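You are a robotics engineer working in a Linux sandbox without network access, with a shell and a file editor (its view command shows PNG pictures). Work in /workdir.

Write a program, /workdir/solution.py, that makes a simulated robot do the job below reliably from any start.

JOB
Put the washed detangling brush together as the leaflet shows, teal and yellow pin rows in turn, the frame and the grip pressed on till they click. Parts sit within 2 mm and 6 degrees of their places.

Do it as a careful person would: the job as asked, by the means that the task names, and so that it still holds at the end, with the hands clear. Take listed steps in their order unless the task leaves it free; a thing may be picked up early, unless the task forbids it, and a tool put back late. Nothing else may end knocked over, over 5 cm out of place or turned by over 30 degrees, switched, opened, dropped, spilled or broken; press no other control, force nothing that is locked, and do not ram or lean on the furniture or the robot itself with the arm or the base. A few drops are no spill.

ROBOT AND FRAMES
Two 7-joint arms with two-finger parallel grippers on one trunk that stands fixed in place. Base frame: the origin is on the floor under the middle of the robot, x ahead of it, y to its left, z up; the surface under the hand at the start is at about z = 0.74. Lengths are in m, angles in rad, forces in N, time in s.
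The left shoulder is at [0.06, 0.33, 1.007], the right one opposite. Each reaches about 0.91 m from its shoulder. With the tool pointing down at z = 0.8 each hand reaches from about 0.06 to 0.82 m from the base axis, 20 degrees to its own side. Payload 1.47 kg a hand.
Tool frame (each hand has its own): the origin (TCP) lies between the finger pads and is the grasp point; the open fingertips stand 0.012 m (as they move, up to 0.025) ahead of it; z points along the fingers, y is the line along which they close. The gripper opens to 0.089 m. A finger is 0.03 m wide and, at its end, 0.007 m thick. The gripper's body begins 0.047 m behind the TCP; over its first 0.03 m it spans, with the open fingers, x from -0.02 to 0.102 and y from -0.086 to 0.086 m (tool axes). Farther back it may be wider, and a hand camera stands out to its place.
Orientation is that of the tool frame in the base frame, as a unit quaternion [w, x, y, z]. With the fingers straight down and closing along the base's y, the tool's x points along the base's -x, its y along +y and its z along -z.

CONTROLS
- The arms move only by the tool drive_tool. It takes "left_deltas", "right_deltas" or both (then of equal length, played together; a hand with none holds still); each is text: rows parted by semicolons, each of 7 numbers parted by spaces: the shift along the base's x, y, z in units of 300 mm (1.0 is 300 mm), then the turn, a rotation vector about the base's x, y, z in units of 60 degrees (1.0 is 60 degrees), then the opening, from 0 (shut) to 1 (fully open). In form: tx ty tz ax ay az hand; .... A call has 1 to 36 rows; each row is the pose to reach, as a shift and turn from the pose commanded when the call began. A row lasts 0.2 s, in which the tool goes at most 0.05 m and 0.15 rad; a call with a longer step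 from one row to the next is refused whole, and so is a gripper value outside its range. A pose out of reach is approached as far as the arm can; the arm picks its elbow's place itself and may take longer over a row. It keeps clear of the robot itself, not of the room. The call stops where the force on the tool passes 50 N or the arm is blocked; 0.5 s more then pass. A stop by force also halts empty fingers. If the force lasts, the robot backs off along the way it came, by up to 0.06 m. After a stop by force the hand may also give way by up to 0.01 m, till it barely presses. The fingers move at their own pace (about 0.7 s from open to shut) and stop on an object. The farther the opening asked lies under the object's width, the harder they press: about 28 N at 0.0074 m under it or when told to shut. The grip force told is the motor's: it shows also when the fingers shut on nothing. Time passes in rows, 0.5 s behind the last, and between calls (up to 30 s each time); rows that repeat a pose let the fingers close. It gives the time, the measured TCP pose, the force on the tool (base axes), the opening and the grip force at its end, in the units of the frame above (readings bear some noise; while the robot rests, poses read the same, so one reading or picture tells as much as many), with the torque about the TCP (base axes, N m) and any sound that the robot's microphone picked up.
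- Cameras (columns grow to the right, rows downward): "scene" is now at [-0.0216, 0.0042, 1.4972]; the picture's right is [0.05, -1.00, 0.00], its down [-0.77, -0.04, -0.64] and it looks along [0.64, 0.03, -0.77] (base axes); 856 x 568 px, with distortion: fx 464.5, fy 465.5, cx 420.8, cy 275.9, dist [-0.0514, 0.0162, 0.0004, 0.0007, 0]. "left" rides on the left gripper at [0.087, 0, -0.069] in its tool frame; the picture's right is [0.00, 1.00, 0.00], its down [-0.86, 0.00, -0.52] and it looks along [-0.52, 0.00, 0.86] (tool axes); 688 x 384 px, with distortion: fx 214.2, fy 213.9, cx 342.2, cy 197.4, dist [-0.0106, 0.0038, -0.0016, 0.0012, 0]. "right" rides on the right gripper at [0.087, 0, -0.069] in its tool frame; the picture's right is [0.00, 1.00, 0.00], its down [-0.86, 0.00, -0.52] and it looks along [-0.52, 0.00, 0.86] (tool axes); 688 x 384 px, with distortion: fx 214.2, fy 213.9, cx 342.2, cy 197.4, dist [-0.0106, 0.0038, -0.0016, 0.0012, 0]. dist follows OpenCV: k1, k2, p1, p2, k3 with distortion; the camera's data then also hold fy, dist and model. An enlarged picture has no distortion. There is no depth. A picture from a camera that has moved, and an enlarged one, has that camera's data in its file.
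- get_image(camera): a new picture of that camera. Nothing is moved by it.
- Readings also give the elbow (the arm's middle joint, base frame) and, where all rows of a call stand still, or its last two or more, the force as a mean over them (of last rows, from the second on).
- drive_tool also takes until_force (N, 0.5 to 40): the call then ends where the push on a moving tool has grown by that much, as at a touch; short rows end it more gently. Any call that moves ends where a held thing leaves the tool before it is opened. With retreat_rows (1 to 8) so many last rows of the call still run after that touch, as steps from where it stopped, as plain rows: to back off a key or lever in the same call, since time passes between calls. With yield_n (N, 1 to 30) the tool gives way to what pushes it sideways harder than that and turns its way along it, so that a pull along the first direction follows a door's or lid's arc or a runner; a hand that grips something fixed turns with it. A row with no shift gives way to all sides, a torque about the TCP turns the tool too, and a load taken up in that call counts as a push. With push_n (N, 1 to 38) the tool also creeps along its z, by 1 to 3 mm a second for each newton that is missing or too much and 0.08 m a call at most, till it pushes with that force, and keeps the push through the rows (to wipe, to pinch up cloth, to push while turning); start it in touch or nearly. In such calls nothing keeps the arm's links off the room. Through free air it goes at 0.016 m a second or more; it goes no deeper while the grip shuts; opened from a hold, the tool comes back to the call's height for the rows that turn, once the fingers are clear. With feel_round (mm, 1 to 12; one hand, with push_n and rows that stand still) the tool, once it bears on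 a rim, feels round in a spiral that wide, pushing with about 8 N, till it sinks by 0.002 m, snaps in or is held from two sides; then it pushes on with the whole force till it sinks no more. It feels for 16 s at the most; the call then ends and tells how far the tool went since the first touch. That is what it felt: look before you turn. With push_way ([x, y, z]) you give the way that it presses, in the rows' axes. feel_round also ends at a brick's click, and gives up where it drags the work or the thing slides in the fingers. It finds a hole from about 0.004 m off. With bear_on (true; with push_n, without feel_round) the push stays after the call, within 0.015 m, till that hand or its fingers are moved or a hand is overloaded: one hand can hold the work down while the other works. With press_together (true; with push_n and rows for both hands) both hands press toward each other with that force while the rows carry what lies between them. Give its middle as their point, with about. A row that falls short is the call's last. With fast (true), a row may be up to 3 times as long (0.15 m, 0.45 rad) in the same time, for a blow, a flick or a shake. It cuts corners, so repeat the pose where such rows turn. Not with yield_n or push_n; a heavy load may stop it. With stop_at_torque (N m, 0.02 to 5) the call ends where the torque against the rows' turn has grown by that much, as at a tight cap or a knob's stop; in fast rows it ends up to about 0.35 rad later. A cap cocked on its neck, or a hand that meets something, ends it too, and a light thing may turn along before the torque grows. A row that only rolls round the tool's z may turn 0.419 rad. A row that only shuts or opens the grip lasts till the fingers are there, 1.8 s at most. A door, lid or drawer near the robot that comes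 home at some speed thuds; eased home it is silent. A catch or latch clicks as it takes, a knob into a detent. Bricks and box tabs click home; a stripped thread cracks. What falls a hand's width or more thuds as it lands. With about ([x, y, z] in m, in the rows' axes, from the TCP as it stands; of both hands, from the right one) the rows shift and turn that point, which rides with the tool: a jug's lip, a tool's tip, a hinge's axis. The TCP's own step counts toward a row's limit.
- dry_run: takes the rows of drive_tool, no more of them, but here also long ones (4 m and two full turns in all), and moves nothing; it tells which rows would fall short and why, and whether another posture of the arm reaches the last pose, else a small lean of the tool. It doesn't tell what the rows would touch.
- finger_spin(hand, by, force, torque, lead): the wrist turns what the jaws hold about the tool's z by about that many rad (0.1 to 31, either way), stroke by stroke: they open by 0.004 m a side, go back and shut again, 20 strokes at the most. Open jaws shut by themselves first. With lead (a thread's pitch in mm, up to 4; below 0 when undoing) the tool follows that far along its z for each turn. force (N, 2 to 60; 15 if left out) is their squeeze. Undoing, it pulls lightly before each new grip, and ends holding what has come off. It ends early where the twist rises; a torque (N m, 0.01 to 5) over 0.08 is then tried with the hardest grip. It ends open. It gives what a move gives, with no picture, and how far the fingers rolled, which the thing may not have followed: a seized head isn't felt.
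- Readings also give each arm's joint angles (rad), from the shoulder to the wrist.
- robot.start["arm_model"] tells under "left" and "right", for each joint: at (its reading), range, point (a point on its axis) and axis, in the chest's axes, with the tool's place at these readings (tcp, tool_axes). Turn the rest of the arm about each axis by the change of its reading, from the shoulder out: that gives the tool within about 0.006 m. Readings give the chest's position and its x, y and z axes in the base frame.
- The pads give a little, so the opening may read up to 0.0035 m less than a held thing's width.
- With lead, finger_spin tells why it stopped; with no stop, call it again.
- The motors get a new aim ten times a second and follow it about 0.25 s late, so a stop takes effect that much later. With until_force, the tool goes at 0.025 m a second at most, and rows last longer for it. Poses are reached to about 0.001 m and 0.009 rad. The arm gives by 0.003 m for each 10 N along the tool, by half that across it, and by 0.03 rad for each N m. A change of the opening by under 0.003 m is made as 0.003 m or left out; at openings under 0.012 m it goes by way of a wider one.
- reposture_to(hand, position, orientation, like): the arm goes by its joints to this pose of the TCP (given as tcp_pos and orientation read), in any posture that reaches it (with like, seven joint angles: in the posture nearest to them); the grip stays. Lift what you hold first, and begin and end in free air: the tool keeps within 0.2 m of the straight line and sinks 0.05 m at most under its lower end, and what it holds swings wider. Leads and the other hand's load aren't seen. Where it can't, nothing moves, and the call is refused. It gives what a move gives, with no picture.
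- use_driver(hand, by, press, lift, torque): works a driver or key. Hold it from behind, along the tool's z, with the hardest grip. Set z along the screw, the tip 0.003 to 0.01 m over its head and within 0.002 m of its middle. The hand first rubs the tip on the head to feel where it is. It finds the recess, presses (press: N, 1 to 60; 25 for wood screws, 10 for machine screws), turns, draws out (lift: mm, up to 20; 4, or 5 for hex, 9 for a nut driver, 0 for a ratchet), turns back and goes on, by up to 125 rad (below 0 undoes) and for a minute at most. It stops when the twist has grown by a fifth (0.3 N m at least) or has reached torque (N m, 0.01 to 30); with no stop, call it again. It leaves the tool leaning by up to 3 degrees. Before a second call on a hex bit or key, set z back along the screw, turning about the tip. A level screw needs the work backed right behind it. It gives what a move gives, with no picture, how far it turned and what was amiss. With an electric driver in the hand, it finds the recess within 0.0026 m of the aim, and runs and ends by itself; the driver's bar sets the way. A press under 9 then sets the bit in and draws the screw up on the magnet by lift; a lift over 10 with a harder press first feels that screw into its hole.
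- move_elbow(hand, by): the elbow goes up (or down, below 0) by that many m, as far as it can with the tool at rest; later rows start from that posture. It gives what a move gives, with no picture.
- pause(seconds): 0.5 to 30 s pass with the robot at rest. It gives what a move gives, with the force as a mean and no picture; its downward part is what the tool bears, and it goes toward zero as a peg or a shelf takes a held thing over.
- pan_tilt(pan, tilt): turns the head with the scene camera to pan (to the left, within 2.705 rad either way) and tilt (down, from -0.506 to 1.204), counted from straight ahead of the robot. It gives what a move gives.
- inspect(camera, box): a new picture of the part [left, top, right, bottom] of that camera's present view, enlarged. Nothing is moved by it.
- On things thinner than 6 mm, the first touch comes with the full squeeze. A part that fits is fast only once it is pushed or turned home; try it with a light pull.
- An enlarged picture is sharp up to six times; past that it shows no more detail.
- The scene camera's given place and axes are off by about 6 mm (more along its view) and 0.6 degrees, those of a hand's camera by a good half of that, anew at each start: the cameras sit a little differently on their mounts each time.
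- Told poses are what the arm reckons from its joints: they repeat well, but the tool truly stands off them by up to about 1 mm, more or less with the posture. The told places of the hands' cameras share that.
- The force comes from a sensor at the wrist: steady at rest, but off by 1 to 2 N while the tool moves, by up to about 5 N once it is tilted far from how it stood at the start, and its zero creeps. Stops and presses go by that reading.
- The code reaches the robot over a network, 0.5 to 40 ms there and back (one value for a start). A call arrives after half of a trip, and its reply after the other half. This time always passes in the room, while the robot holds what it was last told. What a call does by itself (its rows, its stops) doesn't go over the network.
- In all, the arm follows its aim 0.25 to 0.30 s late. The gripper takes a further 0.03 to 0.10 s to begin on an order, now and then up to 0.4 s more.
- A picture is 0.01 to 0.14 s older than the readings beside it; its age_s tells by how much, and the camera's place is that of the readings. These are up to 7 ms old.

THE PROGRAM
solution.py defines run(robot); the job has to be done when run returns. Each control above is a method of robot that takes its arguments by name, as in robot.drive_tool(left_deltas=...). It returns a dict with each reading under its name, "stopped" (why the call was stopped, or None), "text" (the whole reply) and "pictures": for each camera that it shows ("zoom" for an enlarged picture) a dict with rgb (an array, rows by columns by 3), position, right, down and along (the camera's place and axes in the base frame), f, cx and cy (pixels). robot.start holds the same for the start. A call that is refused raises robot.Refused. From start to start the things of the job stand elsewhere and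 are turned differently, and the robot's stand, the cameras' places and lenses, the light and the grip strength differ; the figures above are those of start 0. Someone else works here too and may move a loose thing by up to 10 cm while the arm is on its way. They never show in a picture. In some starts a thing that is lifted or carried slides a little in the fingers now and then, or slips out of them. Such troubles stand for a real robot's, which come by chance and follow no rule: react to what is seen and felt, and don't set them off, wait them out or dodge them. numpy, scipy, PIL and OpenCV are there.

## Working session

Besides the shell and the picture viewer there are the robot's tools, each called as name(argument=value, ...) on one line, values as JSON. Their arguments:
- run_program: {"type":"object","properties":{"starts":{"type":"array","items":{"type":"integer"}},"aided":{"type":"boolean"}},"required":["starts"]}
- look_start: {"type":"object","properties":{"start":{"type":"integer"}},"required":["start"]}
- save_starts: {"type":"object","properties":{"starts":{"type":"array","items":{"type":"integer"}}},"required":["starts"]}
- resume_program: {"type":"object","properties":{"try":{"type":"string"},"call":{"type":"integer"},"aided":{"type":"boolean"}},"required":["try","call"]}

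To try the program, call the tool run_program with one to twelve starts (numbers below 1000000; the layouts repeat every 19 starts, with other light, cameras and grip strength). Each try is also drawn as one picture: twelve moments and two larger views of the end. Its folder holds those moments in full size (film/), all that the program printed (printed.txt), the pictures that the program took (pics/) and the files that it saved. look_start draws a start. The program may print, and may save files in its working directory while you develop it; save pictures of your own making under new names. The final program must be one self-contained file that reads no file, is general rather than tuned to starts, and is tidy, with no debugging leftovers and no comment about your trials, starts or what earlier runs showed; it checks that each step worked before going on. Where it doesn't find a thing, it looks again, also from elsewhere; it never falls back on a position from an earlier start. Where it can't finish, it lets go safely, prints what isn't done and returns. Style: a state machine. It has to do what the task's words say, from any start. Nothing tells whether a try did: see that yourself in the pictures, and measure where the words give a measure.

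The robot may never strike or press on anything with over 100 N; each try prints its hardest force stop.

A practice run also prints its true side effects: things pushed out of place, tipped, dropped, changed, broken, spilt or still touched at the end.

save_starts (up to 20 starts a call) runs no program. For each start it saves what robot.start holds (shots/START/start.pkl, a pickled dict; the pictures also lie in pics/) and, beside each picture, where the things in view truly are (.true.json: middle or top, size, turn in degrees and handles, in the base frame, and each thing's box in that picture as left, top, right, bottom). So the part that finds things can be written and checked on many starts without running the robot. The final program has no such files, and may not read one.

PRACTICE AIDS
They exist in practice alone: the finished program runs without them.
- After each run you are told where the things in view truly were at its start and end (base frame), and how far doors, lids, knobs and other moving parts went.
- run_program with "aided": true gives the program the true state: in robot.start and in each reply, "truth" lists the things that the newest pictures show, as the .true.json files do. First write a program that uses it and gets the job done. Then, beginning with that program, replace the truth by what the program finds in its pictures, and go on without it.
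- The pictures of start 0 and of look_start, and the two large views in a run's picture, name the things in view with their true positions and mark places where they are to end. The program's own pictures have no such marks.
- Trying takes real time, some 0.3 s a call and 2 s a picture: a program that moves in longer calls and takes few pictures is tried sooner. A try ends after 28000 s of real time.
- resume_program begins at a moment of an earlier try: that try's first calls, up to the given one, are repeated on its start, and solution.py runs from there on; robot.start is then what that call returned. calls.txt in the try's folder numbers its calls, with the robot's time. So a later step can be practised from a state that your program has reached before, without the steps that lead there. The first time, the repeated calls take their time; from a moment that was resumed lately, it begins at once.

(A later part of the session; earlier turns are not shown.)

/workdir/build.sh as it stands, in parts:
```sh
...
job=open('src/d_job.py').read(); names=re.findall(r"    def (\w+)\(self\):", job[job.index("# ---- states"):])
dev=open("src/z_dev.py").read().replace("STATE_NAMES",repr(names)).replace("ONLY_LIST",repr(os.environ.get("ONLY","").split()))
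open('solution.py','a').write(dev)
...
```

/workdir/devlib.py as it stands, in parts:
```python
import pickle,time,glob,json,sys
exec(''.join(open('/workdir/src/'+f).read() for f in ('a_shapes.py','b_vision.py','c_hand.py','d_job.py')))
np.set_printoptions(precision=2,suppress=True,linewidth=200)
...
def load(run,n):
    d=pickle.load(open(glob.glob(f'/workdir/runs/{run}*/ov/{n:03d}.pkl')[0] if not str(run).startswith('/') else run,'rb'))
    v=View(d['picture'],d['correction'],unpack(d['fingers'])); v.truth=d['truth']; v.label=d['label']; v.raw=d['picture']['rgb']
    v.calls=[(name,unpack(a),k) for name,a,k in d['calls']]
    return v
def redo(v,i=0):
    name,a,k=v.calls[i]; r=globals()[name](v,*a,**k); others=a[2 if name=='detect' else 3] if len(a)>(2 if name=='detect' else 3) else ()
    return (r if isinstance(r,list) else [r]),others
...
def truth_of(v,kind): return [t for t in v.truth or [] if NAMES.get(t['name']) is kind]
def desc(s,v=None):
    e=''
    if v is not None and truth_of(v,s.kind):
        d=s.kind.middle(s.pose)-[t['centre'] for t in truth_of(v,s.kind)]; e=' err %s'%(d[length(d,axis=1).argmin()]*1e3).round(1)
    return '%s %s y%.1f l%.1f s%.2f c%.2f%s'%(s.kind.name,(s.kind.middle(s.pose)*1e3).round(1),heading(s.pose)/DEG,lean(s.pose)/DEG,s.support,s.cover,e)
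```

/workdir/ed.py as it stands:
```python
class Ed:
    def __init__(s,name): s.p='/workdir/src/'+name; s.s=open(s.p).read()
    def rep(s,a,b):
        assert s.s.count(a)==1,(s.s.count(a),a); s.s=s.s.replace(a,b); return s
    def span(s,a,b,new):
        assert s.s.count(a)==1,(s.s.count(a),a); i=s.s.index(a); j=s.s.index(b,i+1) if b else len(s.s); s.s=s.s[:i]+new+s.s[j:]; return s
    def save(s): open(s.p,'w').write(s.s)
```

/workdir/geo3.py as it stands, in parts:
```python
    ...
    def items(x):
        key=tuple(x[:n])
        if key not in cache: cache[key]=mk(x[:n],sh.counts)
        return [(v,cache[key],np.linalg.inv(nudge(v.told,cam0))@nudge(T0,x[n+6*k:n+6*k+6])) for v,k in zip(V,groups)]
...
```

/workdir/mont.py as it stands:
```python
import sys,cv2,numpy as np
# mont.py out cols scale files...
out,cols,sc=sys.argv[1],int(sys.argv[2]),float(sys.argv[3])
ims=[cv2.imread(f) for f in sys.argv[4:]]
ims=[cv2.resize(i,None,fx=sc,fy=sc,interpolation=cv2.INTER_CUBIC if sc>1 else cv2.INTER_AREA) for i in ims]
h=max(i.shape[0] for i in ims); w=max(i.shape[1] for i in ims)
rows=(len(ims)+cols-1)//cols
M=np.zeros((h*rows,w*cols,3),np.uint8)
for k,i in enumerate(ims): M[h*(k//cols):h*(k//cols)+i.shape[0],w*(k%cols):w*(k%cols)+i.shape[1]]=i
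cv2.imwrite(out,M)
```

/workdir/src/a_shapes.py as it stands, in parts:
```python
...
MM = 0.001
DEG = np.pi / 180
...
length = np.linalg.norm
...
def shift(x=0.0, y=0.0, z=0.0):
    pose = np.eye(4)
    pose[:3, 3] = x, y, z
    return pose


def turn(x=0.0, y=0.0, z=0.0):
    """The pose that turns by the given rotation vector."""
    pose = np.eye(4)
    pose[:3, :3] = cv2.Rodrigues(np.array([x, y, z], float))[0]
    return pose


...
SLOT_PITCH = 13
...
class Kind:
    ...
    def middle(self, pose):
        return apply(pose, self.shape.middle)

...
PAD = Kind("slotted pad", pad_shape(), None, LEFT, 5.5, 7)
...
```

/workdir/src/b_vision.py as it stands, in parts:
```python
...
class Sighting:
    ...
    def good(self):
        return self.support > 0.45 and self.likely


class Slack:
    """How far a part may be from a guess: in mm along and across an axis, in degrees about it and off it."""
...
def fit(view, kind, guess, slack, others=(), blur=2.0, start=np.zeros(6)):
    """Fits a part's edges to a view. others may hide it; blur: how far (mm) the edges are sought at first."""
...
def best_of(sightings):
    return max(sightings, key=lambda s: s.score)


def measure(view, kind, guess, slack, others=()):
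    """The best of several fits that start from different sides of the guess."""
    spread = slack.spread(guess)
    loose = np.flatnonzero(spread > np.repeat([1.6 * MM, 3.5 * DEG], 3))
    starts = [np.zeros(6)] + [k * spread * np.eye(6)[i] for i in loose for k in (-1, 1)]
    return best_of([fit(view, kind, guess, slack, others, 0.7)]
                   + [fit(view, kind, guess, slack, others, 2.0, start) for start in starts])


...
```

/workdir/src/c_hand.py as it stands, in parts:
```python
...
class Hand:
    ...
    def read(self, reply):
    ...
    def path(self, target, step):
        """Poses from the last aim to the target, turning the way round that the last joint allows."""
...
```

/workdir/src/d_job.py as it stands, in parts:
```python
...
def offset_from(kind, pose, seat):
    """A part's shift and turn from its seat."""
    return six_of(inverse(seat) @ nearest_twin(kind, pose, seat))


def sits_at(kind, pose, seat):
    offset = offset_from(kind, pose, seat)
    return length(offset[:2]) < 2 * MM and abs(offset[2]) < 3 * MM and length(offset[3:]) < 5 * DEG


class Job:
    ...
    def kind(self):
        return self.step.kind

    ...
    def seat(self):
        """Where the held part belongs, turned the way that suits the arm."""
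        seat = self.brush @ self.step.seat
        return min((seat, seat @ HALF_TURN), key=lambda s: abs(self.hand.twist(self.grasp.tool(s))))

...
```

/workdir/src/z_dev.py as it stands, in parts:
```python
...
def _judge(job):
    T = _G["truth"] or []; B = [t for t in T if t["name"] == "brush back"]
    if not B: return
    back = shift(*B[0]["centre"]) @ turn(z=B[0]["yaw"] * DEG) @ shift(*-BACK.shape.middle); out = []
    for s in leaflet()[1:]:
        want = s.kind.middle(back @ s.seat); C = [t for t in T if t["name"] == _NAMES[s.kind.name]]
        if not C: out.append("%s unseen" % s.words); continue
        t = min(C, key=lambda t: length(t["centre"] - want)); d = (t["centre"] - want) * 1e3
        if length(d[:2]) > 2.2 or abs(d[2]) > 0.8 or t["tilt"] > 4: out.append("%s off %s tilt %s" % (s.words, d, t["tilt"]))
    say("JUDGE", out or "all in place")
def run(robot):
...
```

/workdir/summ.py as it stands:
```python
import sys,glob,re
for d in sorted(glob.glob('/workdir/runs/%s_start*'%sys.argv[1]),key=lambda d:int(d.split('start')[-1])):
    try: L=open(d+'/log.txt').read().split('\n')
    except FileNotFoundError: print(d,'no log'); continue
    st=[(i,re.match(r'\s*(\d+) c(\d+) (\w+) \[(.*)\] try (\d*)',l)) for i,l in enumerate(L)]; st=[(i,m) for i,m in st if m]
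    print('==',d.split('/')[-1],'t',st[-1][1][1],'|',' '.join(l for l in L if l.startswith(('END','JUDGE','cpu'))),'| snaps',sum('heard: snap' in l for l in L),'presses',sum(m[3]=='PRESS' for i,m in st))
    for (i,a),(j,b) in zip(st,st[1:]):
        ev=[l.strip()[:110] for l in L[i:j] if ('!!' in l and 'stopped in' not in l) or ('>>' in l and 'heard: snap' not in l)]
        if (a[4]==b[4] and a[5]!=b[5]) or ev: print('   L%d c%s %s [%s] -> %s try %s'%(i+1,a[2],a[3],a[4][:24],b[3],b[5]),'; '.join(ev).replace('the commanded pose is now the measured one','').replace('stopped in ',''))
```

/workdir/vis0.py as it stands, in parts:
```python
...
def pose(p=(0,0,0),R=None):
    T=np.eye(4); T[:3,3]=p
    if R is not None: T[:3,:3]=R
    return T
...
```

```bash
cd /workdir; python3 summ.py 017
```

```text
== 017_start1 t 202 | JUDGE ['pad in the back off [-1.   0.7 -1. ] tilt 0', 'teal pin row in slot 3 off [ -1.  -25.3   0. ] tilt 0', 'teal pin row in slot 5 off [ -1.  -51.3   0. ] tilt 0', 'teal pin row in slot 7 off [ -1.  -77.3   0. ] tilt 0', 'yellow pin row in slot 2 off [227.  -95.3  -3.5] tilt 0', 'yellow pin row in slot 4 off [ 227.  -121.3   -3.5] tilt 0', 'yellow pin row in slot 6 off [ 227.  -147.3   -3.5] tilt 0', 'frame pressed on off [219.  374.7  -1. ] tilt 0', 'grip pressed in off [347.  264.3  -1.5] tilt 90'] END todo ['teal pin row in slot 1', 'teal pin row in slot 3', 'teal pin row in slot 5', 'teal pin row in slot 7', 'yellow pin row in slot 2', 'yellow pin row in slot 4', 'yellow pin row in slot 6', 'frame pressed on', 'grip pressed in'] cpu 36 | snaps 0 presses 0
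   L64 c114 CHECK [teal pin row in slot 1] -> FIND try 1 
   L69 c120 PICK [teal pin row in slot 1] -> CHECK try 2 
   L70 c120 CHECK [teal pin row in slot 1] -> FIND try 3 
   L75 c127 PICK [teal pin row in slot 1] -> CHECK try 4 
   L76 c127 CHECK [teal pin row in slot 1] -> FIND try 5 
   L81 c134 PICK [teal pin row in slot 1] -> CHECK try 6 
   L82 c134 CHECK [teal pin row in slot 1] -> FIND try 7 
   L87 c141 PICK [teal pin row in slot 1] -> CHECK try 8 
   L88 c141 CHECK [teal pin row in slot 1] -> FIND try 9 
   L93 c148 PICK [teal pin row in slot 1] -> CHECK try 10 
   L94 c148 CHECK [teal pin row in slot 1] -> FIND try 11 
== 017_start2 t 598 | JUDGE ['pad in the back off [ 0.1  0.7 -1. ] tilt 0', 'teal pin row in slot 1 off [ 0.4 -0.3 -1. ] tilt 0', 'frame pressed on off [ 0.1 -0.3  1. ] tilt 0', 'grip pressed in off [350.  282.3  -1.5] tilt 90'] END todo ['frame pressed on', 'grip pressed in'] cpu 101 | snaps 0 presses 0
   L64 c121 CHECK [teal pin row in slot 1] -> FIND try 1 
   L69 c127 PICK [teal pin row in slot 1] -> CHECK try 2 
   L70 c127 CHECK [teal pin row in slot 1] -> FIND try 3 
   L75 c134 PICK [teal pin row in slot 1] -> CHECK try 4 
   L99 c162 CHECK [teal pin row in slot 3] -> FIND try 1 
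   L104 c168 PICK [teal pin row in slot 3] -> CHECK try 2 
   L232 c320 FIND_BRUSH [frame pressed on] -> CHECK try 1 
   L239 c334 FIND_BRUSH [frame pressed on] -> CHECK try 2 
   L243 c341 FIND_BRUSH [frame pressed on] -> CHECK try 3 
   L247 c348 FIND_BRUSH [frame pressed on] -> CHECK try 4 
   L251 c355 FIND_BRUSH [frame pressed on] -> CHECK try 5 
   L255 c362 FIND_BRUSH [frame pressed on] -> CHECK try 6 
   L259 c369 FIND_BRUSH [frame pressed on] -> CHECK try 7 
   L265 c386 FIND_BRUSH [frame pressed on] -> CHECK try 8 
   L271 c402 FIND_BRUSH [frame pressed on] -> CHECK try 9 
   L277 c418 FIND_BRUSH [frame pressed on] -> CHECK try 10 
   L283 c436 FIND_BRUSH [frame pressed on] -> CHECK try 11 
== 017_start3 t 468 | JUDGE ['pad in the back off [ 0.   0.7 -1. ] tilt 0', 'yellow pin row in slot 4 off [  0.  -25.3  -0.5] tilt 0', 'yellow pin row in slot 6 off [  0.  -51.3  -0.5] tilt 0', 'frame pressed on off [269.  317.7  -1. ] tilt 0', 'grip pressed in off [344.  236.3  -1.5] tilt 90'] END todo ['yellow pin row in slot 4', 'yellow pin row in slot 6', 'frame pressed on', 'grip pressed in'] cpu 67 | snaps 0 presses 0
   L104 c157 CHECK [teal pin row in slot 5] -> FIND try 1 
   L109 c163 PICK [teal pin row in slot 5] -> CHECK try 2 
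   L110 c163 CHECK [teal pin row in slot 5] -> FIND try 3 
   L115 c170 PICK [teal pin row in slot 5] -> CHECK try 4 
   L116 c170 CHECK [teal pin row in slot 5] -> FIND try 5 
   L121 c177 PICK [teal pin row in slot 5] -> CHECK try 6 
   L122 c177 CHECK [teal pin row in slot 5] -> FIND try 7 
   L127 c184 PICK [teal pin row in slot 5] -> CHECK try 8 
   L128 c184 CHECK [teal pin row in slot 5] -> FIND try 9 
   L133 c191 PICK [teal pin row in slot 5] -> CHECK try 10 
   L154 c221 CHECK [teal pin row in slot 7] -> FIND try 1 
   L159 c227 PICK [teal pin row in slot 7] -> CHECK try 2 
   L160 c227 CHECK [teal pin row in slot 7] -> FIND try 3 
   L165 c234 PICK [teal pin row in slot 7] -> CHECK try 4 
   L200 c274 ALIGN [yellow pin row in slot 4] -> RECOVER try 1 >> row 3 (right hand): the held thing left the tool; 
   L214 c288 ALIGN [yellow pin row in slot 4] -> RECOVER try 2 >> row 6 (right hand): the held thing left the tool; 
   L226 c303 HAND_OVER [yellow pin row in slot 4] -> RECOVER try 3 !! Trouble the fingers meet something
   L232 c316 HAND_OVER [yellow pin row in slot 4] -> RECOVER try 4 !! Trouble the part is not seen in the other hand
   L237 c325 HAND_OVER [yellow pin row in slot 4] -> RECOVER try 5 !! Trouble the part is not seen in the other hand
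   L242 c331 HAND_OVER [yellow pin row in slot 4] -> RECOVER try 6 !! Trouble the part is not seen in the other hand
   L247 c336 HAND_OVER [yellow pin row in slot 4] -> RECOVER try 7 !! Trouble the part is not seen in the other hand
   L252 c341 HAND_OVER [yellow pin row in slot 4] -> RECOVER try 8 !! Trouble the part is not seen in the other hand
   L257 c346 HAND_OVER [yellow pin row in slot 4] -> RECOVER try 9 !! Trouble the part is not seen in the other hand
   L262 c351 HAND_OVER [yellow pin row in slot 4] -> RECOVER try 10 !! Trouble the part is not seen in the other hand
   L267 c356 HAND_OVER [yellow pin row in slot 4] -> RECOVER try 11 !! Trouble the part is not seen in the other hand
== 017_start4 t 641 | JUDGE ['pad in the back off [ 0.   0.7 -1. ] tilt 0', 'frame pressed on off [0.  0.7 1. ] tilt 0', 'grip pressed in off [300.  267.3  -1.5] tilt 90'] END todo ['frame pressed on', 'grip pressed in'] cpu 122 | snaps 0 presses 0
   L28 c69 PICK [pad in the back] -> RECOVER try 1 >> row 5 (left hand): the held thing left the tool; 
   L95 c149 CHECK [teal pin row in slot 3] -> FIND try 1 
   L100 c155 PICK [teal pin row in slot 3] -> CHECK try 2 
   L101 c155 CHECK [teal pin row in slot 3] -> FIND try 3 
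   L106 c162 PICK [teal pin row in slot 3] -> CHECK try 4 
   L107 c162 CHECK [teal pin row in slot 3] -> FIND try 5 
   L112 c169 PICK [teal pin row in slot 3] -> CHECK try 6 
   L113 c169 CHECK [teal pin row in slot 3] -> FIND try 7 
   L118 c176 PICK [teal pin row in slot 3] -> CHECK try 8 
   L160 c225 CHECK [teal pin row in slot 7] -> FIND try 1 
   L165 c231 PICK [teal pin row in slot 7] -> CHECK try 2 
   L166 c231 CHECK [teal pin row in slot 7] -> FIND try 3 
   L171 c238 PICK [teal pin row in slot 7] -> CHECK try 4 
   L245 c325 ALIGN [frame pressed on] -> RECOVER try 1 >> row 15 (left hand): the held thing left the tool; 
   L252 c332 PICK [frame pressed on] -> FIND try 2 
   L272 c359 FIND_BRUSH [frame pressed on] -> CHECK try 3 
   L276 c366 FIND_BRUSH [frame pressed on] -> CHECK try 4 
   L282 c377 FIND_BRUSH [frame pressed on] -> CHECK try 5 
   L286 c384 FIND_BRUSH [frame pressed on] -> CHECK try 6 
   L292 c402 FIND_BRUSH [frame pressed on] -> CHECK try 7 
   L299 c425 FIND_BRUSH [frame pressed on] -> CHECK try 8 
   L303 c432 FIND_BRUSH [frame pressed on] -> CHECK try 9 
   L308 c442 FIND_BRUSH [frame pressed on] -> CHECK try 10 
   L316 c466 FIND_BRUSH [frame pressed on] -> CHECK try 11 
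== 017_start5 t 539 | JUDGE ['pad in the back off [ 0.  -0.3 -1. ] tilt 0', 'teal pin row in slot 7 off [ 0.  -0.3 -1. ] tilt 0', 'frame pressed on off [ 0.  -0.3  1. ] tilt 0', 'grip pressed in off [358.  319.3  -1.5] tilt 90'] END todo ['frame pressed on', 'grip pressed in'] cpu 100 | snaps 0 presses 0
   L33 c78 ALIGN [pad in the back] -> RECOVER try 1 >> row 20 (left hand): the held thing left the tool; 
   L76 c130 CHECK [teal pin row in slot 1] -> FIND try 1 
   L81 c136 PICK [teal pin row in slot 1] -> CHECK try 2 
   L82 c136 CHECK [teal pin row in slot 1] -> FIND try 3 
   L87 c143 PICK [teal pin row in slot 1] -> CHECK try 4 
   L149 c213 CHECK [teal pin row in slot 7] -> FIND try 1 
   L154 c219 PICK [teal pin row in slot 7] -> CHECK try 2 
   L155 c219 CHECK [teal pin row in slot 7] -> FIND try 3 
   L160 c226 PICK [teal pin row in slot 7] -> CHECK try 4 
   L233 c316 ALIGN [frame pressed on] -> RECOVER try 1 >> row 7 (left hand): the held thing left the tool; 
   L256 c343 FIND_BRUSH [frame pressed on] -> CHECK try 2 
   L260 c350 FIND_BRUSH [frame pressed on] -> CHECK try 3 
   L264 c357 FIND_BRUSH [frame pressed on] -> CHECK try 4 
   L268 c364 FIND_BRUSH [frame pressed on] -> CHECK try 5 
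   L272 c371 FIND_BRUSH [frame pressed on] -> CHECK try 6 
   L276 c378 FIND_BRUSH [frame pressed on] -> CHECK try 7 
   L280 c385 FIND_BRUSH [frame pressed on] -> CHECK try 8 
   L284 c392 FIND_BRUSH [frame pressed on] -> CHECK try 9 
   L288 c399 FIND_BRUSH [frame pressed on] -> CHECK try 10 
   L292 c406 FIND_BRUSH [frame pressed on] -> CHECK try 11 
== 017_start6 t 698 | JUDGE ['pad in the back off [-0.1 -0.3 -1. ] tilt 0', 'teal pin row in slot 5 off [-0.3  0.7 -1. ] tilt 0', 'frame pressed on off [-0.1 -0.3  1. ] tilt 0', 'grip pressed in off [248.  174.3  -1.5] tilt 90'] END todo ['frame pressed on', 'grip pressed in'] cpu 122 | snaps 0 presses 0
   L67 c116 CHECK [teal pin row in slot 1] -> FIND try 1 
   L86 c138 CHECK [teal pin row in slot 1] -> FIND try 2 
   L91 c144 PICK [teal pin row in slot 1] -> CHECK try 3 
   L92 c144 CHECK [teal pin row in slot 1] -> FIND try 4 
   L111 c167 CHECK [teal pin row in slot 1] -> FIND try 5 
   L130 c191 CHECK [teal pin row in slot 1] -> FIND try 6 
   L170 c238 CHECK [teal pin row in slot 3] -> FIND try 1 
   L175 c244 PICK [teal pin row in slot 3] -> CHECK try 2 
   L176 c244 CHECK [teal pin row in slot 3] -> FIND try 3 
   L181 c251 PICK [teal pin row in slot 3] -> CHECK try 4 
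   L204 c279 CHECK [teal pin row in slot 5] -> FIND try 1 
   L209 c285 PICK [teal pin row in slot 5] -> CHECK try 2 
   L210 c285 CHECK [teal pin row in slot 5] -> FIND try 3 
   L249 c336 CHECK [teal pin row in slot 7] -> FIND try 1 
   L254 c342 PICK [teal pin row in slot 7] -> CHECK try 2 
   L255 c342 CHECK [teal pin row in slot 7] -> FIND try 3 
   L260 c349 PICK [teal pin row in slot 7] -> CHECK try 4 
   L343 c447 CHECK [frame pressed on] -> FIND try 1 
   L364 c471 FIND_BRUSH [frame pressed on] -> CHECK try 2 
   L368 c478 FIND_BRUSH [frame pressed on] -> CHECK try 3 
   L372 c485 FIND_BRUSH [frame pressed on] -> CHECK try 4 
   L376 c492 FIND_BRUSH [frame pressed on] -> CHECK try 5 
   L380 c499 FIND_BRUSH [frame pressed on] -> CHECK try 6 
   L384 c506 FIND_BRUSH [frame pressed on] -> CHECK try 7 
   L388 c513 FIND_BRUSH [frame pressed on] -> CHECK try 8 
   L392 c520 FIND_BRUSH [frame pressed on] -> CHECK try 9 
   L396 c527 FIND_BRUSH [frame pressed on] -> CHECK try 10 
   L401 c535 FIND_BRUSH [frame pressed on] -> CHECK try 11 
== 017_start7 t 294 | JUDGE ['pad in the back off [ 1.  -0.3 -1. ] tilt 0', 'teal pin row in slot 5 off [  1.  -26.3   0. ] tilt 0', 'teal pin row in slot 7 off [  1.  -52.3   0. ] tilt 0', 'yellow pin row in slot 2 off [228.  -87.3  -3.5] tilt 0', 'yellow pin row in slot 4 off [ 228.  -113.3   -3.5] tilt 0', 'yellow pin row in slot 6 off [ 228.  -139.3   -3.5] tilt 0', 'frame pressed on off [241.  316.7  -1. ] tilt 0', 'grip pressed in off [354.  234.3  -1.5] tilt 90'] END todo ['teal pin row in slot 3', 'teal pin row in slot 5', 'teal pin row in slot 7', 'yellow pin row in slot 2', 'yellow pin row in slot 4', 'yellow pin row in slot 6', 'frame pressed on', 'grip pressed in'] cpu 53 | snaps 0 presses 0
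   L42 c89 CHECK [pad in the back] -> FIND try 1 
   L83 c142 CHECK [teal pin row in slot 1] -> FIND try 1 
   L88 c148 PICK [teal pin row in slot 1] -> CHECK try 2 
   L113 c176 CHECK [teal pin row in slot 3] -> FIND try 1 
   L118 c182 PICK [teal pin row in slot 3] -> CHECK try 2 
   L119 c182 CHECK [teal pin row in slot 3] -> FIND try 3 
   L124 c189 PICK [teal pin row in slot 3] -> CHECK try 4 
   L125 c189 CHECK [teal pin row in slot 3] -> FIND try 5 
   L130 c196 PICK [teal pin row in slot 3] -> CHECK try 6 
   L131 c196 CHECK [teal pin row in slot 3] -> FIND try 7 
   L136 c203 PICK [teal pin row in slot 3] -> CHECK try 8 
   L137 c203 CHECK [teal pin row in slot 3] -> FIND try 9 
   L142 c210 PICK [teal pin row in slot 3] -> CHECK try 10 
   L143 c210 CHECK [teal pin row in slot 3] -> FIND try 11 
== 017_start9 t 236 | JUDGE ['pad in the back off [ 0.  -0.3 -1. ] tilt 0', 'teal pin row in slot 5 off [  0.  -26.3   0. ] tilt 0', 'teal pin row in slot 7 off [  0.  -52.3   0. ] tilt 0', 'yellow pin row in slot 2 off [337.  -26.3  -3.5] tilt 0', 'yellow pin row in slot 4 off [339.    2.7  -3.5] tilt 0', 'yellow pin row in slot 6 off [339.  -23.3  -3.5] tilt 0', 'frame pressed on off [310.  471.7  -1. ] tilt 0', 'grip pressed in off [409.  319.3  -1.5] tilt 90'] END todo ['teal pin row in slot 3', 'teal pin row in slot 5', 'teal pin row in slot 7', 'yellow pin row in slot 2', 'yellow pin row in slot 4', 'yellow pin row in slot 6', 'frame pressed on', 'grip pressed in'] cpu 41 | snaps 0 presses 0
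   L86 c135 CHECK [teal pin row in slot 3] -> FIND try 1 
   L91 c141 PICK [teal pin row in slot 3] -> CHECK try 2 
   L92 c141 CHECK [teal pin row in slot 3] -> FIND try 3 
   L97 c148 PICK [teal pin row in slot 3] -> CHECK try 4 
   L98 c148 CHECK [teal pin row in slot 3] -> FIND try 5 
   L103 c155 PICK [teal pin row in slot 3] -> CHECK try 6 
   L104 c155 CHECK [teal pin row in slot 3] -> FIND try 7 
   L109 c162 PICK [teal pin row in slot 3] -> CHECK try 8 
   L110 c162 CHECK [teal pin row in slot 3] -> FIND try 9 
   L115 c169 PICK [teal pin row in slot 3] -> CHECK try 10 
   L116 c169 CHECK [teal pin row in slot 3] -> FIND try 11 
```

```bash
cd /workdir
python3 - <<'E'
import re
s=open('/workdir/summ.py').read()
s=s.replace("' '.join(l for l in L if l.startswith(('END','JUDGE','cpu')))","' '.join(l[:90] for l in L if l.startswith(('END','JUDGE','cpu')))")
s=s.replace("    for (i,a),(j,b) in zip(st,st[1:]):","    seen={}\n    for (i,a),(j,b) in zip(st,st[1:]):")
s=s.replace("        if (a[4]==b[4] and a[5]!=b[5]) or ev: print","        key=(a[3],a[4],b[3],str(ev)[:12])\n        if not ((a[4]==b[4] and a[5]!=b[5]) or ev): continue\n        seen[key]=seen.get(key,0)+1\n        if seen[key]<=2: print")
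open('/workdir/summ.py','w').write(s)
from ed import Ed
Ed('z_dev.py').rep("abs(d[2]) > 0.8","not -1.2 < d[2] < 0.7").save()
E
sed -n 62,72p runs/017_start1/log.txt; sed -n 86,88p runs/017_start9/log.txt; sed -n 67,69p runs/017_start6/log.txt; sed -n 42,44p runs/017_start7/log.txt; sed -n 228,234p runs/017_start2/log.txt;  sed -n 341,345p runs/017_start6/log.txt
```

```text
  154 c110 INSERT [teal pin row in slot 1] try 0 right gap 4.4
      feel right 8N -> False left [0.  0.4 2.3] f [-1.  -1.4  5.9] gap 4.4
  161 c114 CHECK [teal pin row in slot 1] try 0 right gap 8.1
      v33 measure slotted pad [366.6   1.8 754.1] y89.5 l0.2 s0.77 c1.00 err [ 0.6 -0.2  1.1]
      v33 measure teal pin row [367.9 -37.2 768.3] y179.1 l2.0 s0.49 c0.92 err [ 1.9 -0.2  1.3]
  162 c116 FIND [teal pin row in slot 1] try 1 right gap 88.4
      v35 detect teal pin row [365.6 -37.6 764.9] y-2.1 l1.0 s0.60 c0.87 err [-0.4 -0.6 -2.1]
  166 c120 PICK [teal pin row in slot 1] try 1 right gap 88.4
  166 c120 CHECK [teal pin row in slot 1] try 2 right gap 88.4
      v36 measure slotted pad [366.6   1.6 754. ] y89.6 l0.1 s0.78 c1.00 err [ 0.6 -0.4  1. ]
      v36 measure teal pin row [368.  -37.4 768.3] y179.1 l1.9 s0.50 c0.92 err [ 2.  -0.4  1.3]
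  196 c135 CHECK [teal pin row in slot 3] try 0 right gap 8.1
      v38 measure slotted pad [384.8  -2.4 754. ] y90.1 l0.1 s0.78 c1.00 err [0.8 0.6 1. ]
      v38 measure teal pin row [386.7 -15.4 768.7] y179.8 l2.2 s0.66 c0.93 err [2.7 0.6 1.7]
  179 c116 CHECK [teal pin row in slot 1] try 0 right gap 7.9
      v33 measure slotted pad [381.5  -3.1 754.6] y90.3 l0.1 s0.76 c1.00 err [-0.5 -1.1  1.6]
      v33 measure teal pin row [383.4 -42.1 769. ] y-179.6 l3.8 s0.48 c0.92 err [ 1.4 -1.1  2. ]
  136 c89 CHECK [pad in the back] try 0 left gap 59.6
      v25 measure brush back [383.6  57.  747.4] y90.0 l0.3 s0.60 c0.83 err [ 0.6  0.  -0.6]
      v25 measure slotted pad [383.9   2.4 755.8] y89.3 l0.9 s0.46 c1.00 err [  0.9 -13.6  -1.2] BAD
  432 c314 INSERT [frame pressed on] try 0 left gap 59.9
      feel left 8N -> False left [ 0.4 -0.8  3.7] f [ 0.2 -0.4  4.9] gap 59.9
  439 c318 CHECK [frame pressed on] try 0 left gap 72.4
      v92 measure brush back [381.8  47.7 746.7] y90.6 l0.1 s0.57 c0.62 err [-1.2 -0.3 -1.3] BAD
  440 c320 FIND_BRUSH [frame pressed on] try 0 left gap 88.7
      v94 detect brush back: none
      v96 detect brush back: none
  576 c442 INSERT [frame pressed on] try 0 left gap 60.1
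      feel left 8N -> True left [-0.2 -0.5  4.1] f [-0.7  0.3  0.7] gap 60.1
  583 c447 CHECK [frame pressed on] try 0 left gap 72.4
      v137 measure brush back [380.6  52.5 746.6] y88.8 l0.2 s0.58 c0.80 err [ 0.6  1.5 -1.4]
      v137 measure frame [379.   -3.5 760.3] y88.5 l0.3 s0.81 c1.00 err [ 1.  -1.5 -0.7]
```

```bash
cd /workdir && python3 mont.py pics/a.png 3 0.8 runs/017_start1/ov/033.jpg runs/017_start9/ov/038.jpg runs/017_start6/ov/033.jpg runs/017_start7/ov/025.jpg runs/017_start2/ov/09[246].jpg runs/017_start6/ov/137.jpg runs/017_start4/ov/120.jpg; sed -n 30,42p runs/017_start7/log.txt
```

```text
      v22 measure slotted pad [461.5 301.2 754.7] y22.6 l8.0 s0.76 c1.00 err [12.5  4.2  2.7]
      feel left 6N -> False left [-0.3 -0.7 -0. ] f [ 0.5 -0.2 -0.2] gap 65.5
  122 c79 CARRY [pad in the back] try 0 left gap 48.1
  122 c79 ALIGN [pad in the back] try 0 left gap 48.1
      v23 measure slotted pad [383.7   2.  791.9] y-90.5 l0.2 s0.74 c1.00 err [  0.7 -13.    0.9]
      v23 measure slotted pad [383.7   1.8 792. ] y-90.5 l0.1 s0.74 c1.00 err [  0.7 -13.2   1. ]
      v23 measure brush back [383.7  56.8 747.4] y90.0 l0.5 s0.64 c0.92 err [ 0.7 -0.2 -0.6]
      v24 measure slotted pad [383.6   3.  766.2] y-90.0 l0.5 s0.71 c1.00 err [  0.6 -13.    0.2]
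      v24 measure slotted pad [383.6   2.9 766.3] y-90.0 l0.5 s0.71 c1.00 err [  0.6 -13.1   0.3]
      v24 measure brush back [383.6  57.2 747.3] y89.9 l0.5 s0.67 c0.88 err [ 0.6  0.2 -0.7]
  130 c85 INSERT [pad in the back] try 0 left gap 48.1
      feel left 8N -> True left [-0.1 -0.4  4.9] f [ 0.7 -0.1  0.2] gap 48.1
  136 c89 CHECK [pad in the back] try 0 left gap 59.6
```

View /workdir/pics/a.png

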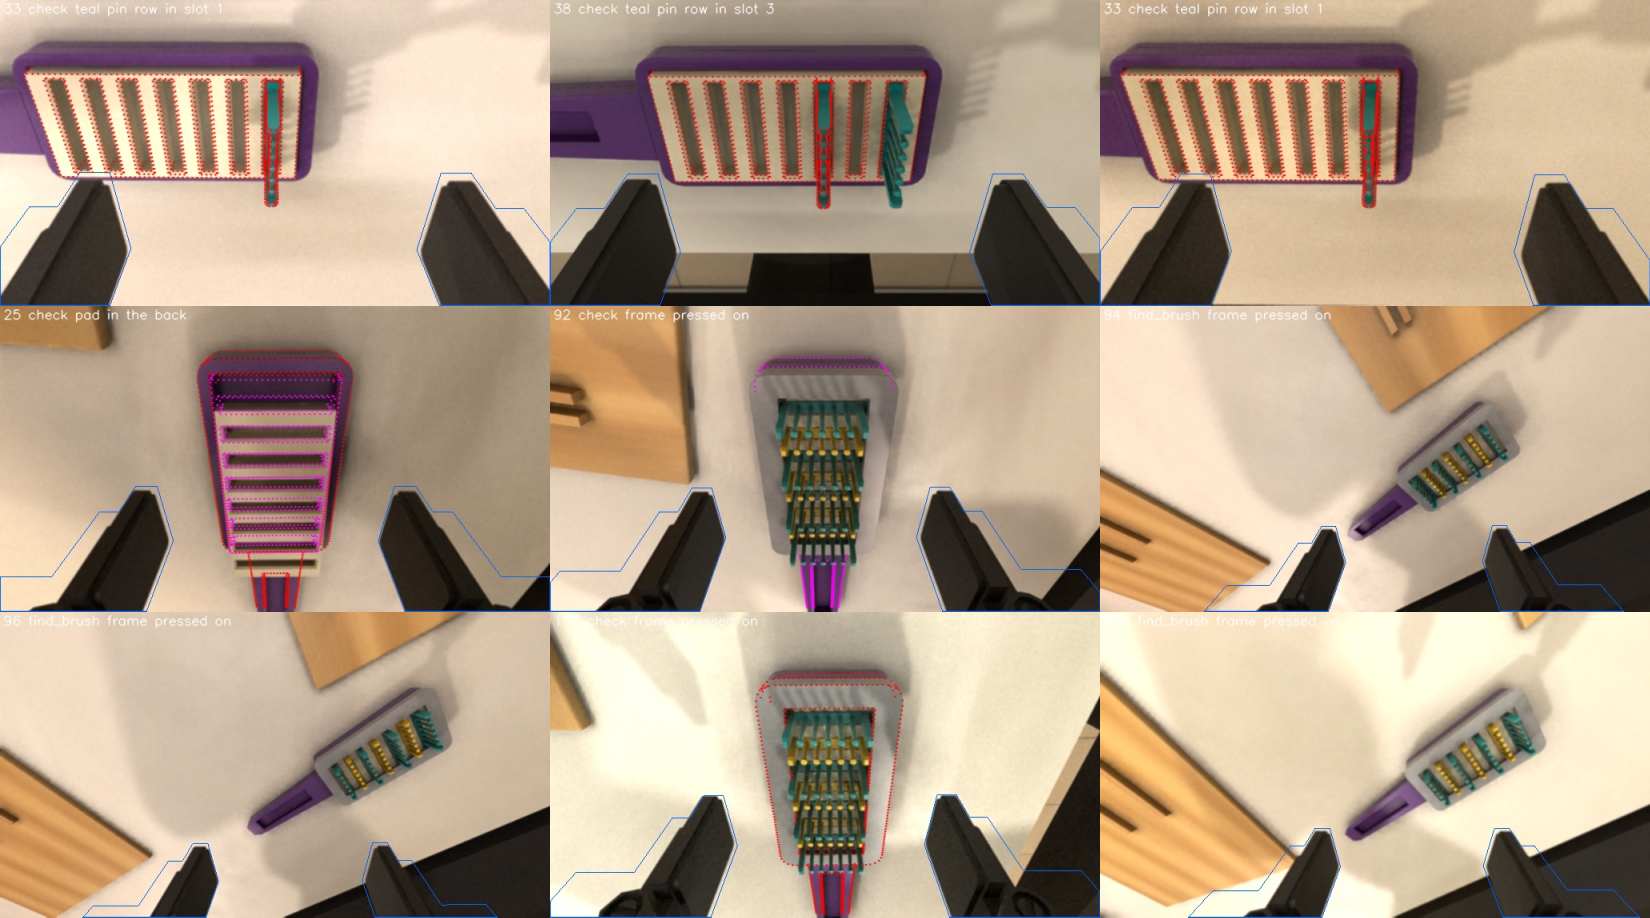

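```bash
cd /workdir && sed -n 193,236p runs/017_start3/log.txt | cut -c1-170; python3 mont.py pics/a.png 3 0.8 $(for n in $(sed -n 200,236p runs/017_start3/log.txt | grep -o " v[0-9]* " | tr -d ' v' | uniq | tail -9); do printf "runs/017_start3/ov/%03d.jpg " $n; done)
```

```text
  355 c265 FIND [yellow pin row in slot 4] try 0 right gap 88.8
  355 c265 PICK [yellow pin row in slot 4] try 0 right gap 88.8
      v81 detect yellow pin row [ 670.7 -171.1  761. ] y1.6 l0.6 s0.76 c0.96 err [-0.3 -0.1  1. ]
      v81 detect yellow pin row [ 672.1 -226.   760.8] y1.7 l0.6 s0.68 c0.88 err [-0.9 -0.   0.8]
      v82 measure yellow pin row [ 670.8 -170.8  760.7] y1.5 l0.4 s0.80 c0.98 err [-0.2  0.2  0.7]
      feel right 6N -> False left [-0.3  0.6 -0. ] f [-0.1 -0.3  0.6] gap 22.4
  368 c274 CARRY [yellow pin row in slot 4] try 0 right gap 4.4
  368 c274 ALIGN [yellow pin row in slot 4] try 0 right gap 4.4
      >> stopped in row 3 (right hand): the held thing left the tool; the commanded pose is now the measured one
      !! Trouble stopped in row 3 (right hand): the held thing left the tool; the commanded pose is now the measured one
  370 c275 RECOVER [yellow pin row in slot 4] try 1 right gap 0.0
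  370 c275 LET_GO [yellow pin row in slot 4] try 1 right gap 0.0
  372 c277 FIND [yellow pin row in slot 4] try 1 right gap 24.8
      v84 detect yellow pin row [ 667.2 -170.9  761.3] y1.2 l0.9 s0.73 c1.00 err [0.2 0.1 1.3]
      v84 detect yellow pin row [ 672.2 -225.9  760.5] y1.4 l0.4 s0.68 c0.89 err [-0.8  0.1  0.5]
  374 c280 PICK [yellow pin row in slot 4] try 1 right gap 88.8
      v85 detect yellow pin row [ 666.9 -171.1  761. ] y1.0 l0.6 s0.75 c0.99 err [-0.1 -0.1  1. ]
      v85 detect yellow pin row [ 672.4 -225.9  760.8] y1.7 l0.6 s0.66 c0.91 err [-0.6  0.1  0.8]
      v86 measure yellow pin row [ 666.9 -171.1  761.6] y0.9 l0.5 s0.80 c0.98 err [-0.1 -0.1  1.6]
      feel right 6N -> False left [ 0.  -0.8  0.7] f [-0.2 -0.3  0.3] gap 22.7
  385 c288 CARRY [yellow pin row in slot 4] try 1 right gap 4.4
  385 c288 ALIGN [yellow pin row in slot 4] try 1 right gap 4.4
      >> stopped in row 6 (right hand): the held thing left the tool; the commanded pose is now the measured one
      !! Trouble stopped in row 6 (right hand): the held thing left the tool; the commanded pose is now the measured one
  387 c290 RECOVER [yellow pin row in slot 4] try 2 right gap 0.0
  387 c290 LET_GO [yellow pin row in slot 4] try 2 right gap 0.0
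  390 c292 FIND [yellow pin row in slot 4] try 2 right gap 24.8
      v88 detect yellow pin row [ 548.1 -145.7  749.9] y0.3 l88.9 s0.75 c1.00 err [-0.9 -0.7 -0.1]
  391 c295 PICK [yellow pin row in slot 4] try 2 right gap 88.8
      v89 detect yellow pin row [ 548.6 -144.7  751. ] y0.8 l88.6 s0.81 c0.98 err [-0.4  0.3  1. ]
      v90 measure yellow pin row [ 548.5 -145.2  751.1] y0.6 l88.6 s0.80 c0.96 err [-0.5 -0.2  1.1]
      feel right 6N -> False left [ 0.4 -0.3 -0.1] f [-0.1 -0.6  0.5] gap 59.5
  403 c303 CARRY [yellow pin row in slot 4] try 2 right gap 42.0
  403 c303 HAND_OVER [yellow pin row in slot 4] try 2 right gap 42.0
      v91 measure yellow pin row [ 397.6 -167.4  831.7] y-179.0 l46.1 s0.91 c0.93 err [-0.4  0.6  1.7]
      feel left 5N -> True left [1.4 6.1 6.2] f [1.1 0.8 1.8] gap 16.4
      !! Trouble the fingers meet something
  424 c315 RECOVER [yellow pin row in slot 4] try 3 right gap 42.0
  425 c316 CARRY [yellow pin row in slot 4] try 3 right gap 42.0
  425 c316 HAND_OVER [yellow pin row in slot 4] try 3 right gap 42.0
      v92 measure yellow pin row [ 399.  -170.8  828. ] y179.6 l44.9 s0.35 c0.79 err [ 1.  -3.8  5. ] BAD
      !! Trouble the part is not seen in the other hand
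  432 c324 RECOVER [yellow pin row in slot 4] try 4 right gap 42.0
  434 c325 CARRY [yellow pin row in slot 4] try 4 right gap 42.0
```

View /workdir/pics/a.png

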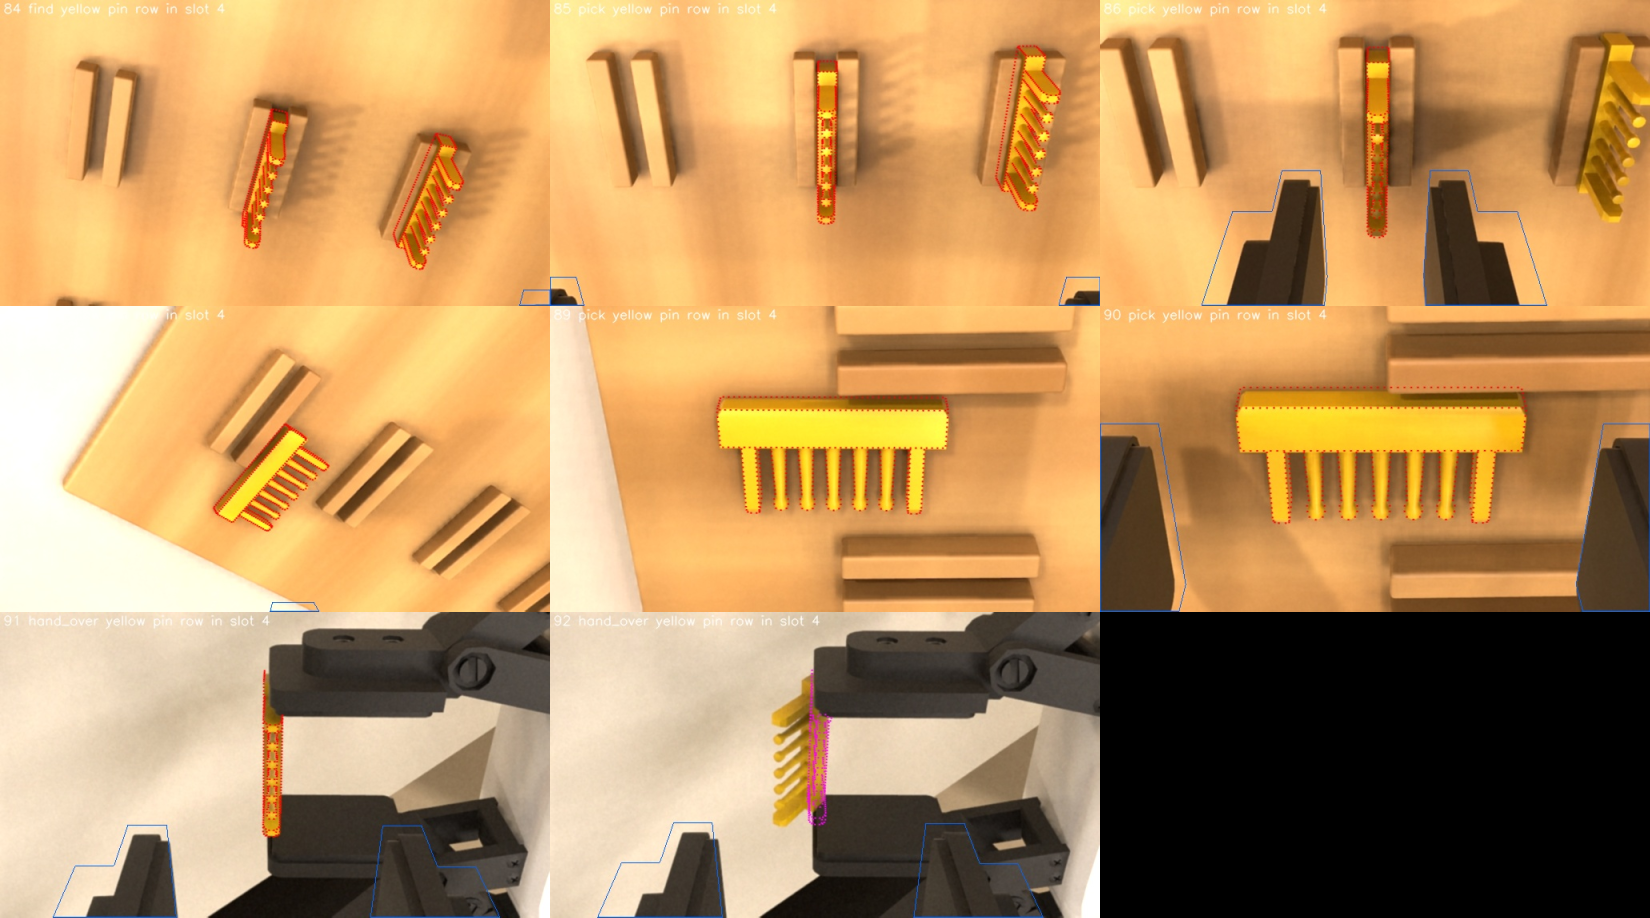

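```bash
cd /workdir
python3 - <<'E'
from ed import Ed
b=Ed('b_vision.py')
b.rep('''        return self.support > 0.45 and self.likely
''','''        return self.support > (0.45 if self.kind.colour else 0.5) and self.cover > 0.5
''')
b.rep('''    return best_of([fit(view, kind, guess, slack, others, 0.7)]
                   + [fit(view, kind, guess, slack, others, 2.0, start) for start in starts])
''','''    best = best_of([fit(view, kind, guess, slack, others, 0.7)]
                   + [fit(view, kind, guess, slack, others, 2.0, start) for start in starts])
    if kind is PAD:
        slot_off = best_of(fit(view, kind, best.pose @ shift(k * SLOT_PITCH * MM), slack, others, 1.0) for k in (-1, 1))
        if slot_off.score > best.score + 0.02:
            return slot_off
    return best
''')
b.save()
E
cat > t3.py <<'E'
from devlib import *
import os
# pad aliasing margins
out=[]
for run in sorted(glob.glob('runs/017_start*')):
    for f in sorted(glob.glob(run+'/ov/*.pkl'))[18:75:1]:
        d=pickle.load(open(f,'rb'))
        idx=[i for i,c in enumerate(d['calls']) if c[1][0]==('KIND',1)]
        if not idx or (d['label'].startswith('check') and 'pad' not in d['label']): continue
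        if 'row' in d['label'] and int(f[-7:-4])%3: continue
        v=load(os.path.abspath(f),0); S,o=redo(v,idx[0])
        if not S: print(f,'none'); continue
        s=S[0]; alt=max(fit(v,PAD,s.pose@shift(k*.013),Slack(1,2.5,2,1),o,1.0).score for k in (-1,1))
        e=length(PAD.middle(s.pose)-truth_of(v,PAD)[0]['centre'])*1e3
        out.append((v.label.split()[0]+' '+v.label.split()[1],s.score,s.score-alt,e))
        if e>3 or s.score-alt<0.05: print(f,v.label,desc(s,v),'margin %.2f'%(s.score-alt))
for k in sorted(set(o[0] for o in out)):
    a=np.array([o[1:] for o in out if o[0]==k]); print(k,len(a),a.min(0),np.median(a,0))
E
time python3 t3.py
```

```text
align pad 18 [0.87 0.12 0.41] [0.91 0.15 1.03]
align teal 15 [0.77 0.08 0.87] [0.8  0.09 1.39]
align yellow 2 [0.77 0.1  1.37] [0.8  0.11 1.53]
check pad 9 [0.9  0.12 0.45] [0.94 0.14 1.48]
find pad 11 [0.66 0.05 0.73] [0.79 0.1  1.24]
pick pad 22 [0.89 0.1  1.02] [0.92 0.13 1.4 ]
real	1m57.022s
user	1m56.244s
sys	0m2.855s
```

```bash
cd /workdir && cat > t4.py <<'E'
from devlib import *
import os
R={}
for run in sorted(glob.glob('runs/017_start*')):
    seen=set()
    for f in sorted(glob.glob(run+'/ov/*.pkl')):
        d=pickle.load(open(f,'rb'))
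        if not (d['label'].startswith('check') and 'row' in d['label']) or d['label'] in seen: continue
        seen.add(d['label']); v=load(os.path.abspath(f),0); name,a,k=v.calls[1]; kind,seat,_,others=a
        for tag,P in (('true',seat),('8up',shift(z=-0.008)@seat),('4up',shift(z=-0.004)@seat),('tilt+',seat@shift(z=-.004)@turn(y=.19)),('tilt-',seat@shift(z=-.004)@turn(y=-.19))):
            s=measure(v,kind,P,Slack(0.5,0.5,1.5,1),others); o=offset_from(kind,s.pose,P)
            R.setdefault((kind.name,tag),[]).append((s.support,s.cover,length(o[:2])*1e3,abs(o[2])*1e3,length(o[3:])/DEG,s.likely and sits_at(kind,s.pose,P),s.good and sits_at(kind,s.pose,P)))
for k,a in R.items():
    a=np.array(a,float); print(k,len(a),'min',a.min(0)[:5],'med',np.median(a,0)[:5],'max',a.max(0)[:5],'accepted',a[:,5:].mean(0))
E
time python3 t4.py
```

```text
('teal pin row', 'true') 25 min [0.39 0.94 0.05 0.   0.36] med [0.67 0.94 0.32 0.07 0.86] max [0.78 0.95 0.55 0.25 1.58] accepted [1.   0.84]
('teal pin row', '8up') 25 min [0.34 0.84 0.27 0.04 0.49] med [0.52 0.89 0.78 0.65 1.07] max [0.63 0.9  1.15 0.88 2.38] accepted [1.   0.68]
('teal pin row', '4up') 25 min [0.34 0.9  0.05 0.07 0.09] med [0.56 0.92 0.59 0.53 0.83] max [0.64 0.93 0.92 0.92 1.93] accepted [1.   0.72]
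('teal pin row', 'tilt+') 25 min [0.31 0.95 0.08 0.18 0.42] med [0.57 0.95 0.36 0.32 1.18] max [0.69 0.97 0.57 0.7  1.99] accepted [1.   0.76]
('teal pin row', 'tilt-') 25 min [0.34 0.86 0.17 0.01 0.36] med [0.51 0.89 0.73 0.36 1.15] max [0.58 0.9  1.06 0.59 2.05] accepted [1.   0.76]
('yellow pin row', 'true') 13 min [0.46 0.93 0.03 0.01 0.25] med [0.62 0.93 0.21 0.08 0.47] max [0.68 0.96 0.41 0.56 1.01] accepted [1. 1.]
('yellow pin row', '8up') 13 min [0.35 0.86 0.25 0.41 0.2 ] med [0.46 0.87 0.74 0.77 0.6 ] max [0.53 0.88 1.04 1.03 1.26] accepted [1.   0.69]
('yellow pin row', '4up') 13 min [0.33 0.9  0.26 0.37 0.17] med [0.49 0.91 0.55 0.61 0.68] max [0.53 0.92 0.84 0.8  1.34] accepted [1.   0.69]
('yellow pin row', 'tilt+') 13 min [0.36 0.92 0.07 0.22 0.1 ] med [0.47 0.95 0.42 0.54 0.76] max [0.68 0.96 0.7  0.71 1.28] accepted [1.   0.69]
('yellow pin row', 'tilt-') 13 min [0.29 0.86 0.12 0.03 0.23] med [0.45 0.86 0.25 0.17 0.56] max [0.51 0.88 0.55 0.52 1.19] accepted [1.   0.46]
real	0m15.332s
user	0m14.780s
sys	0m0.357s
```

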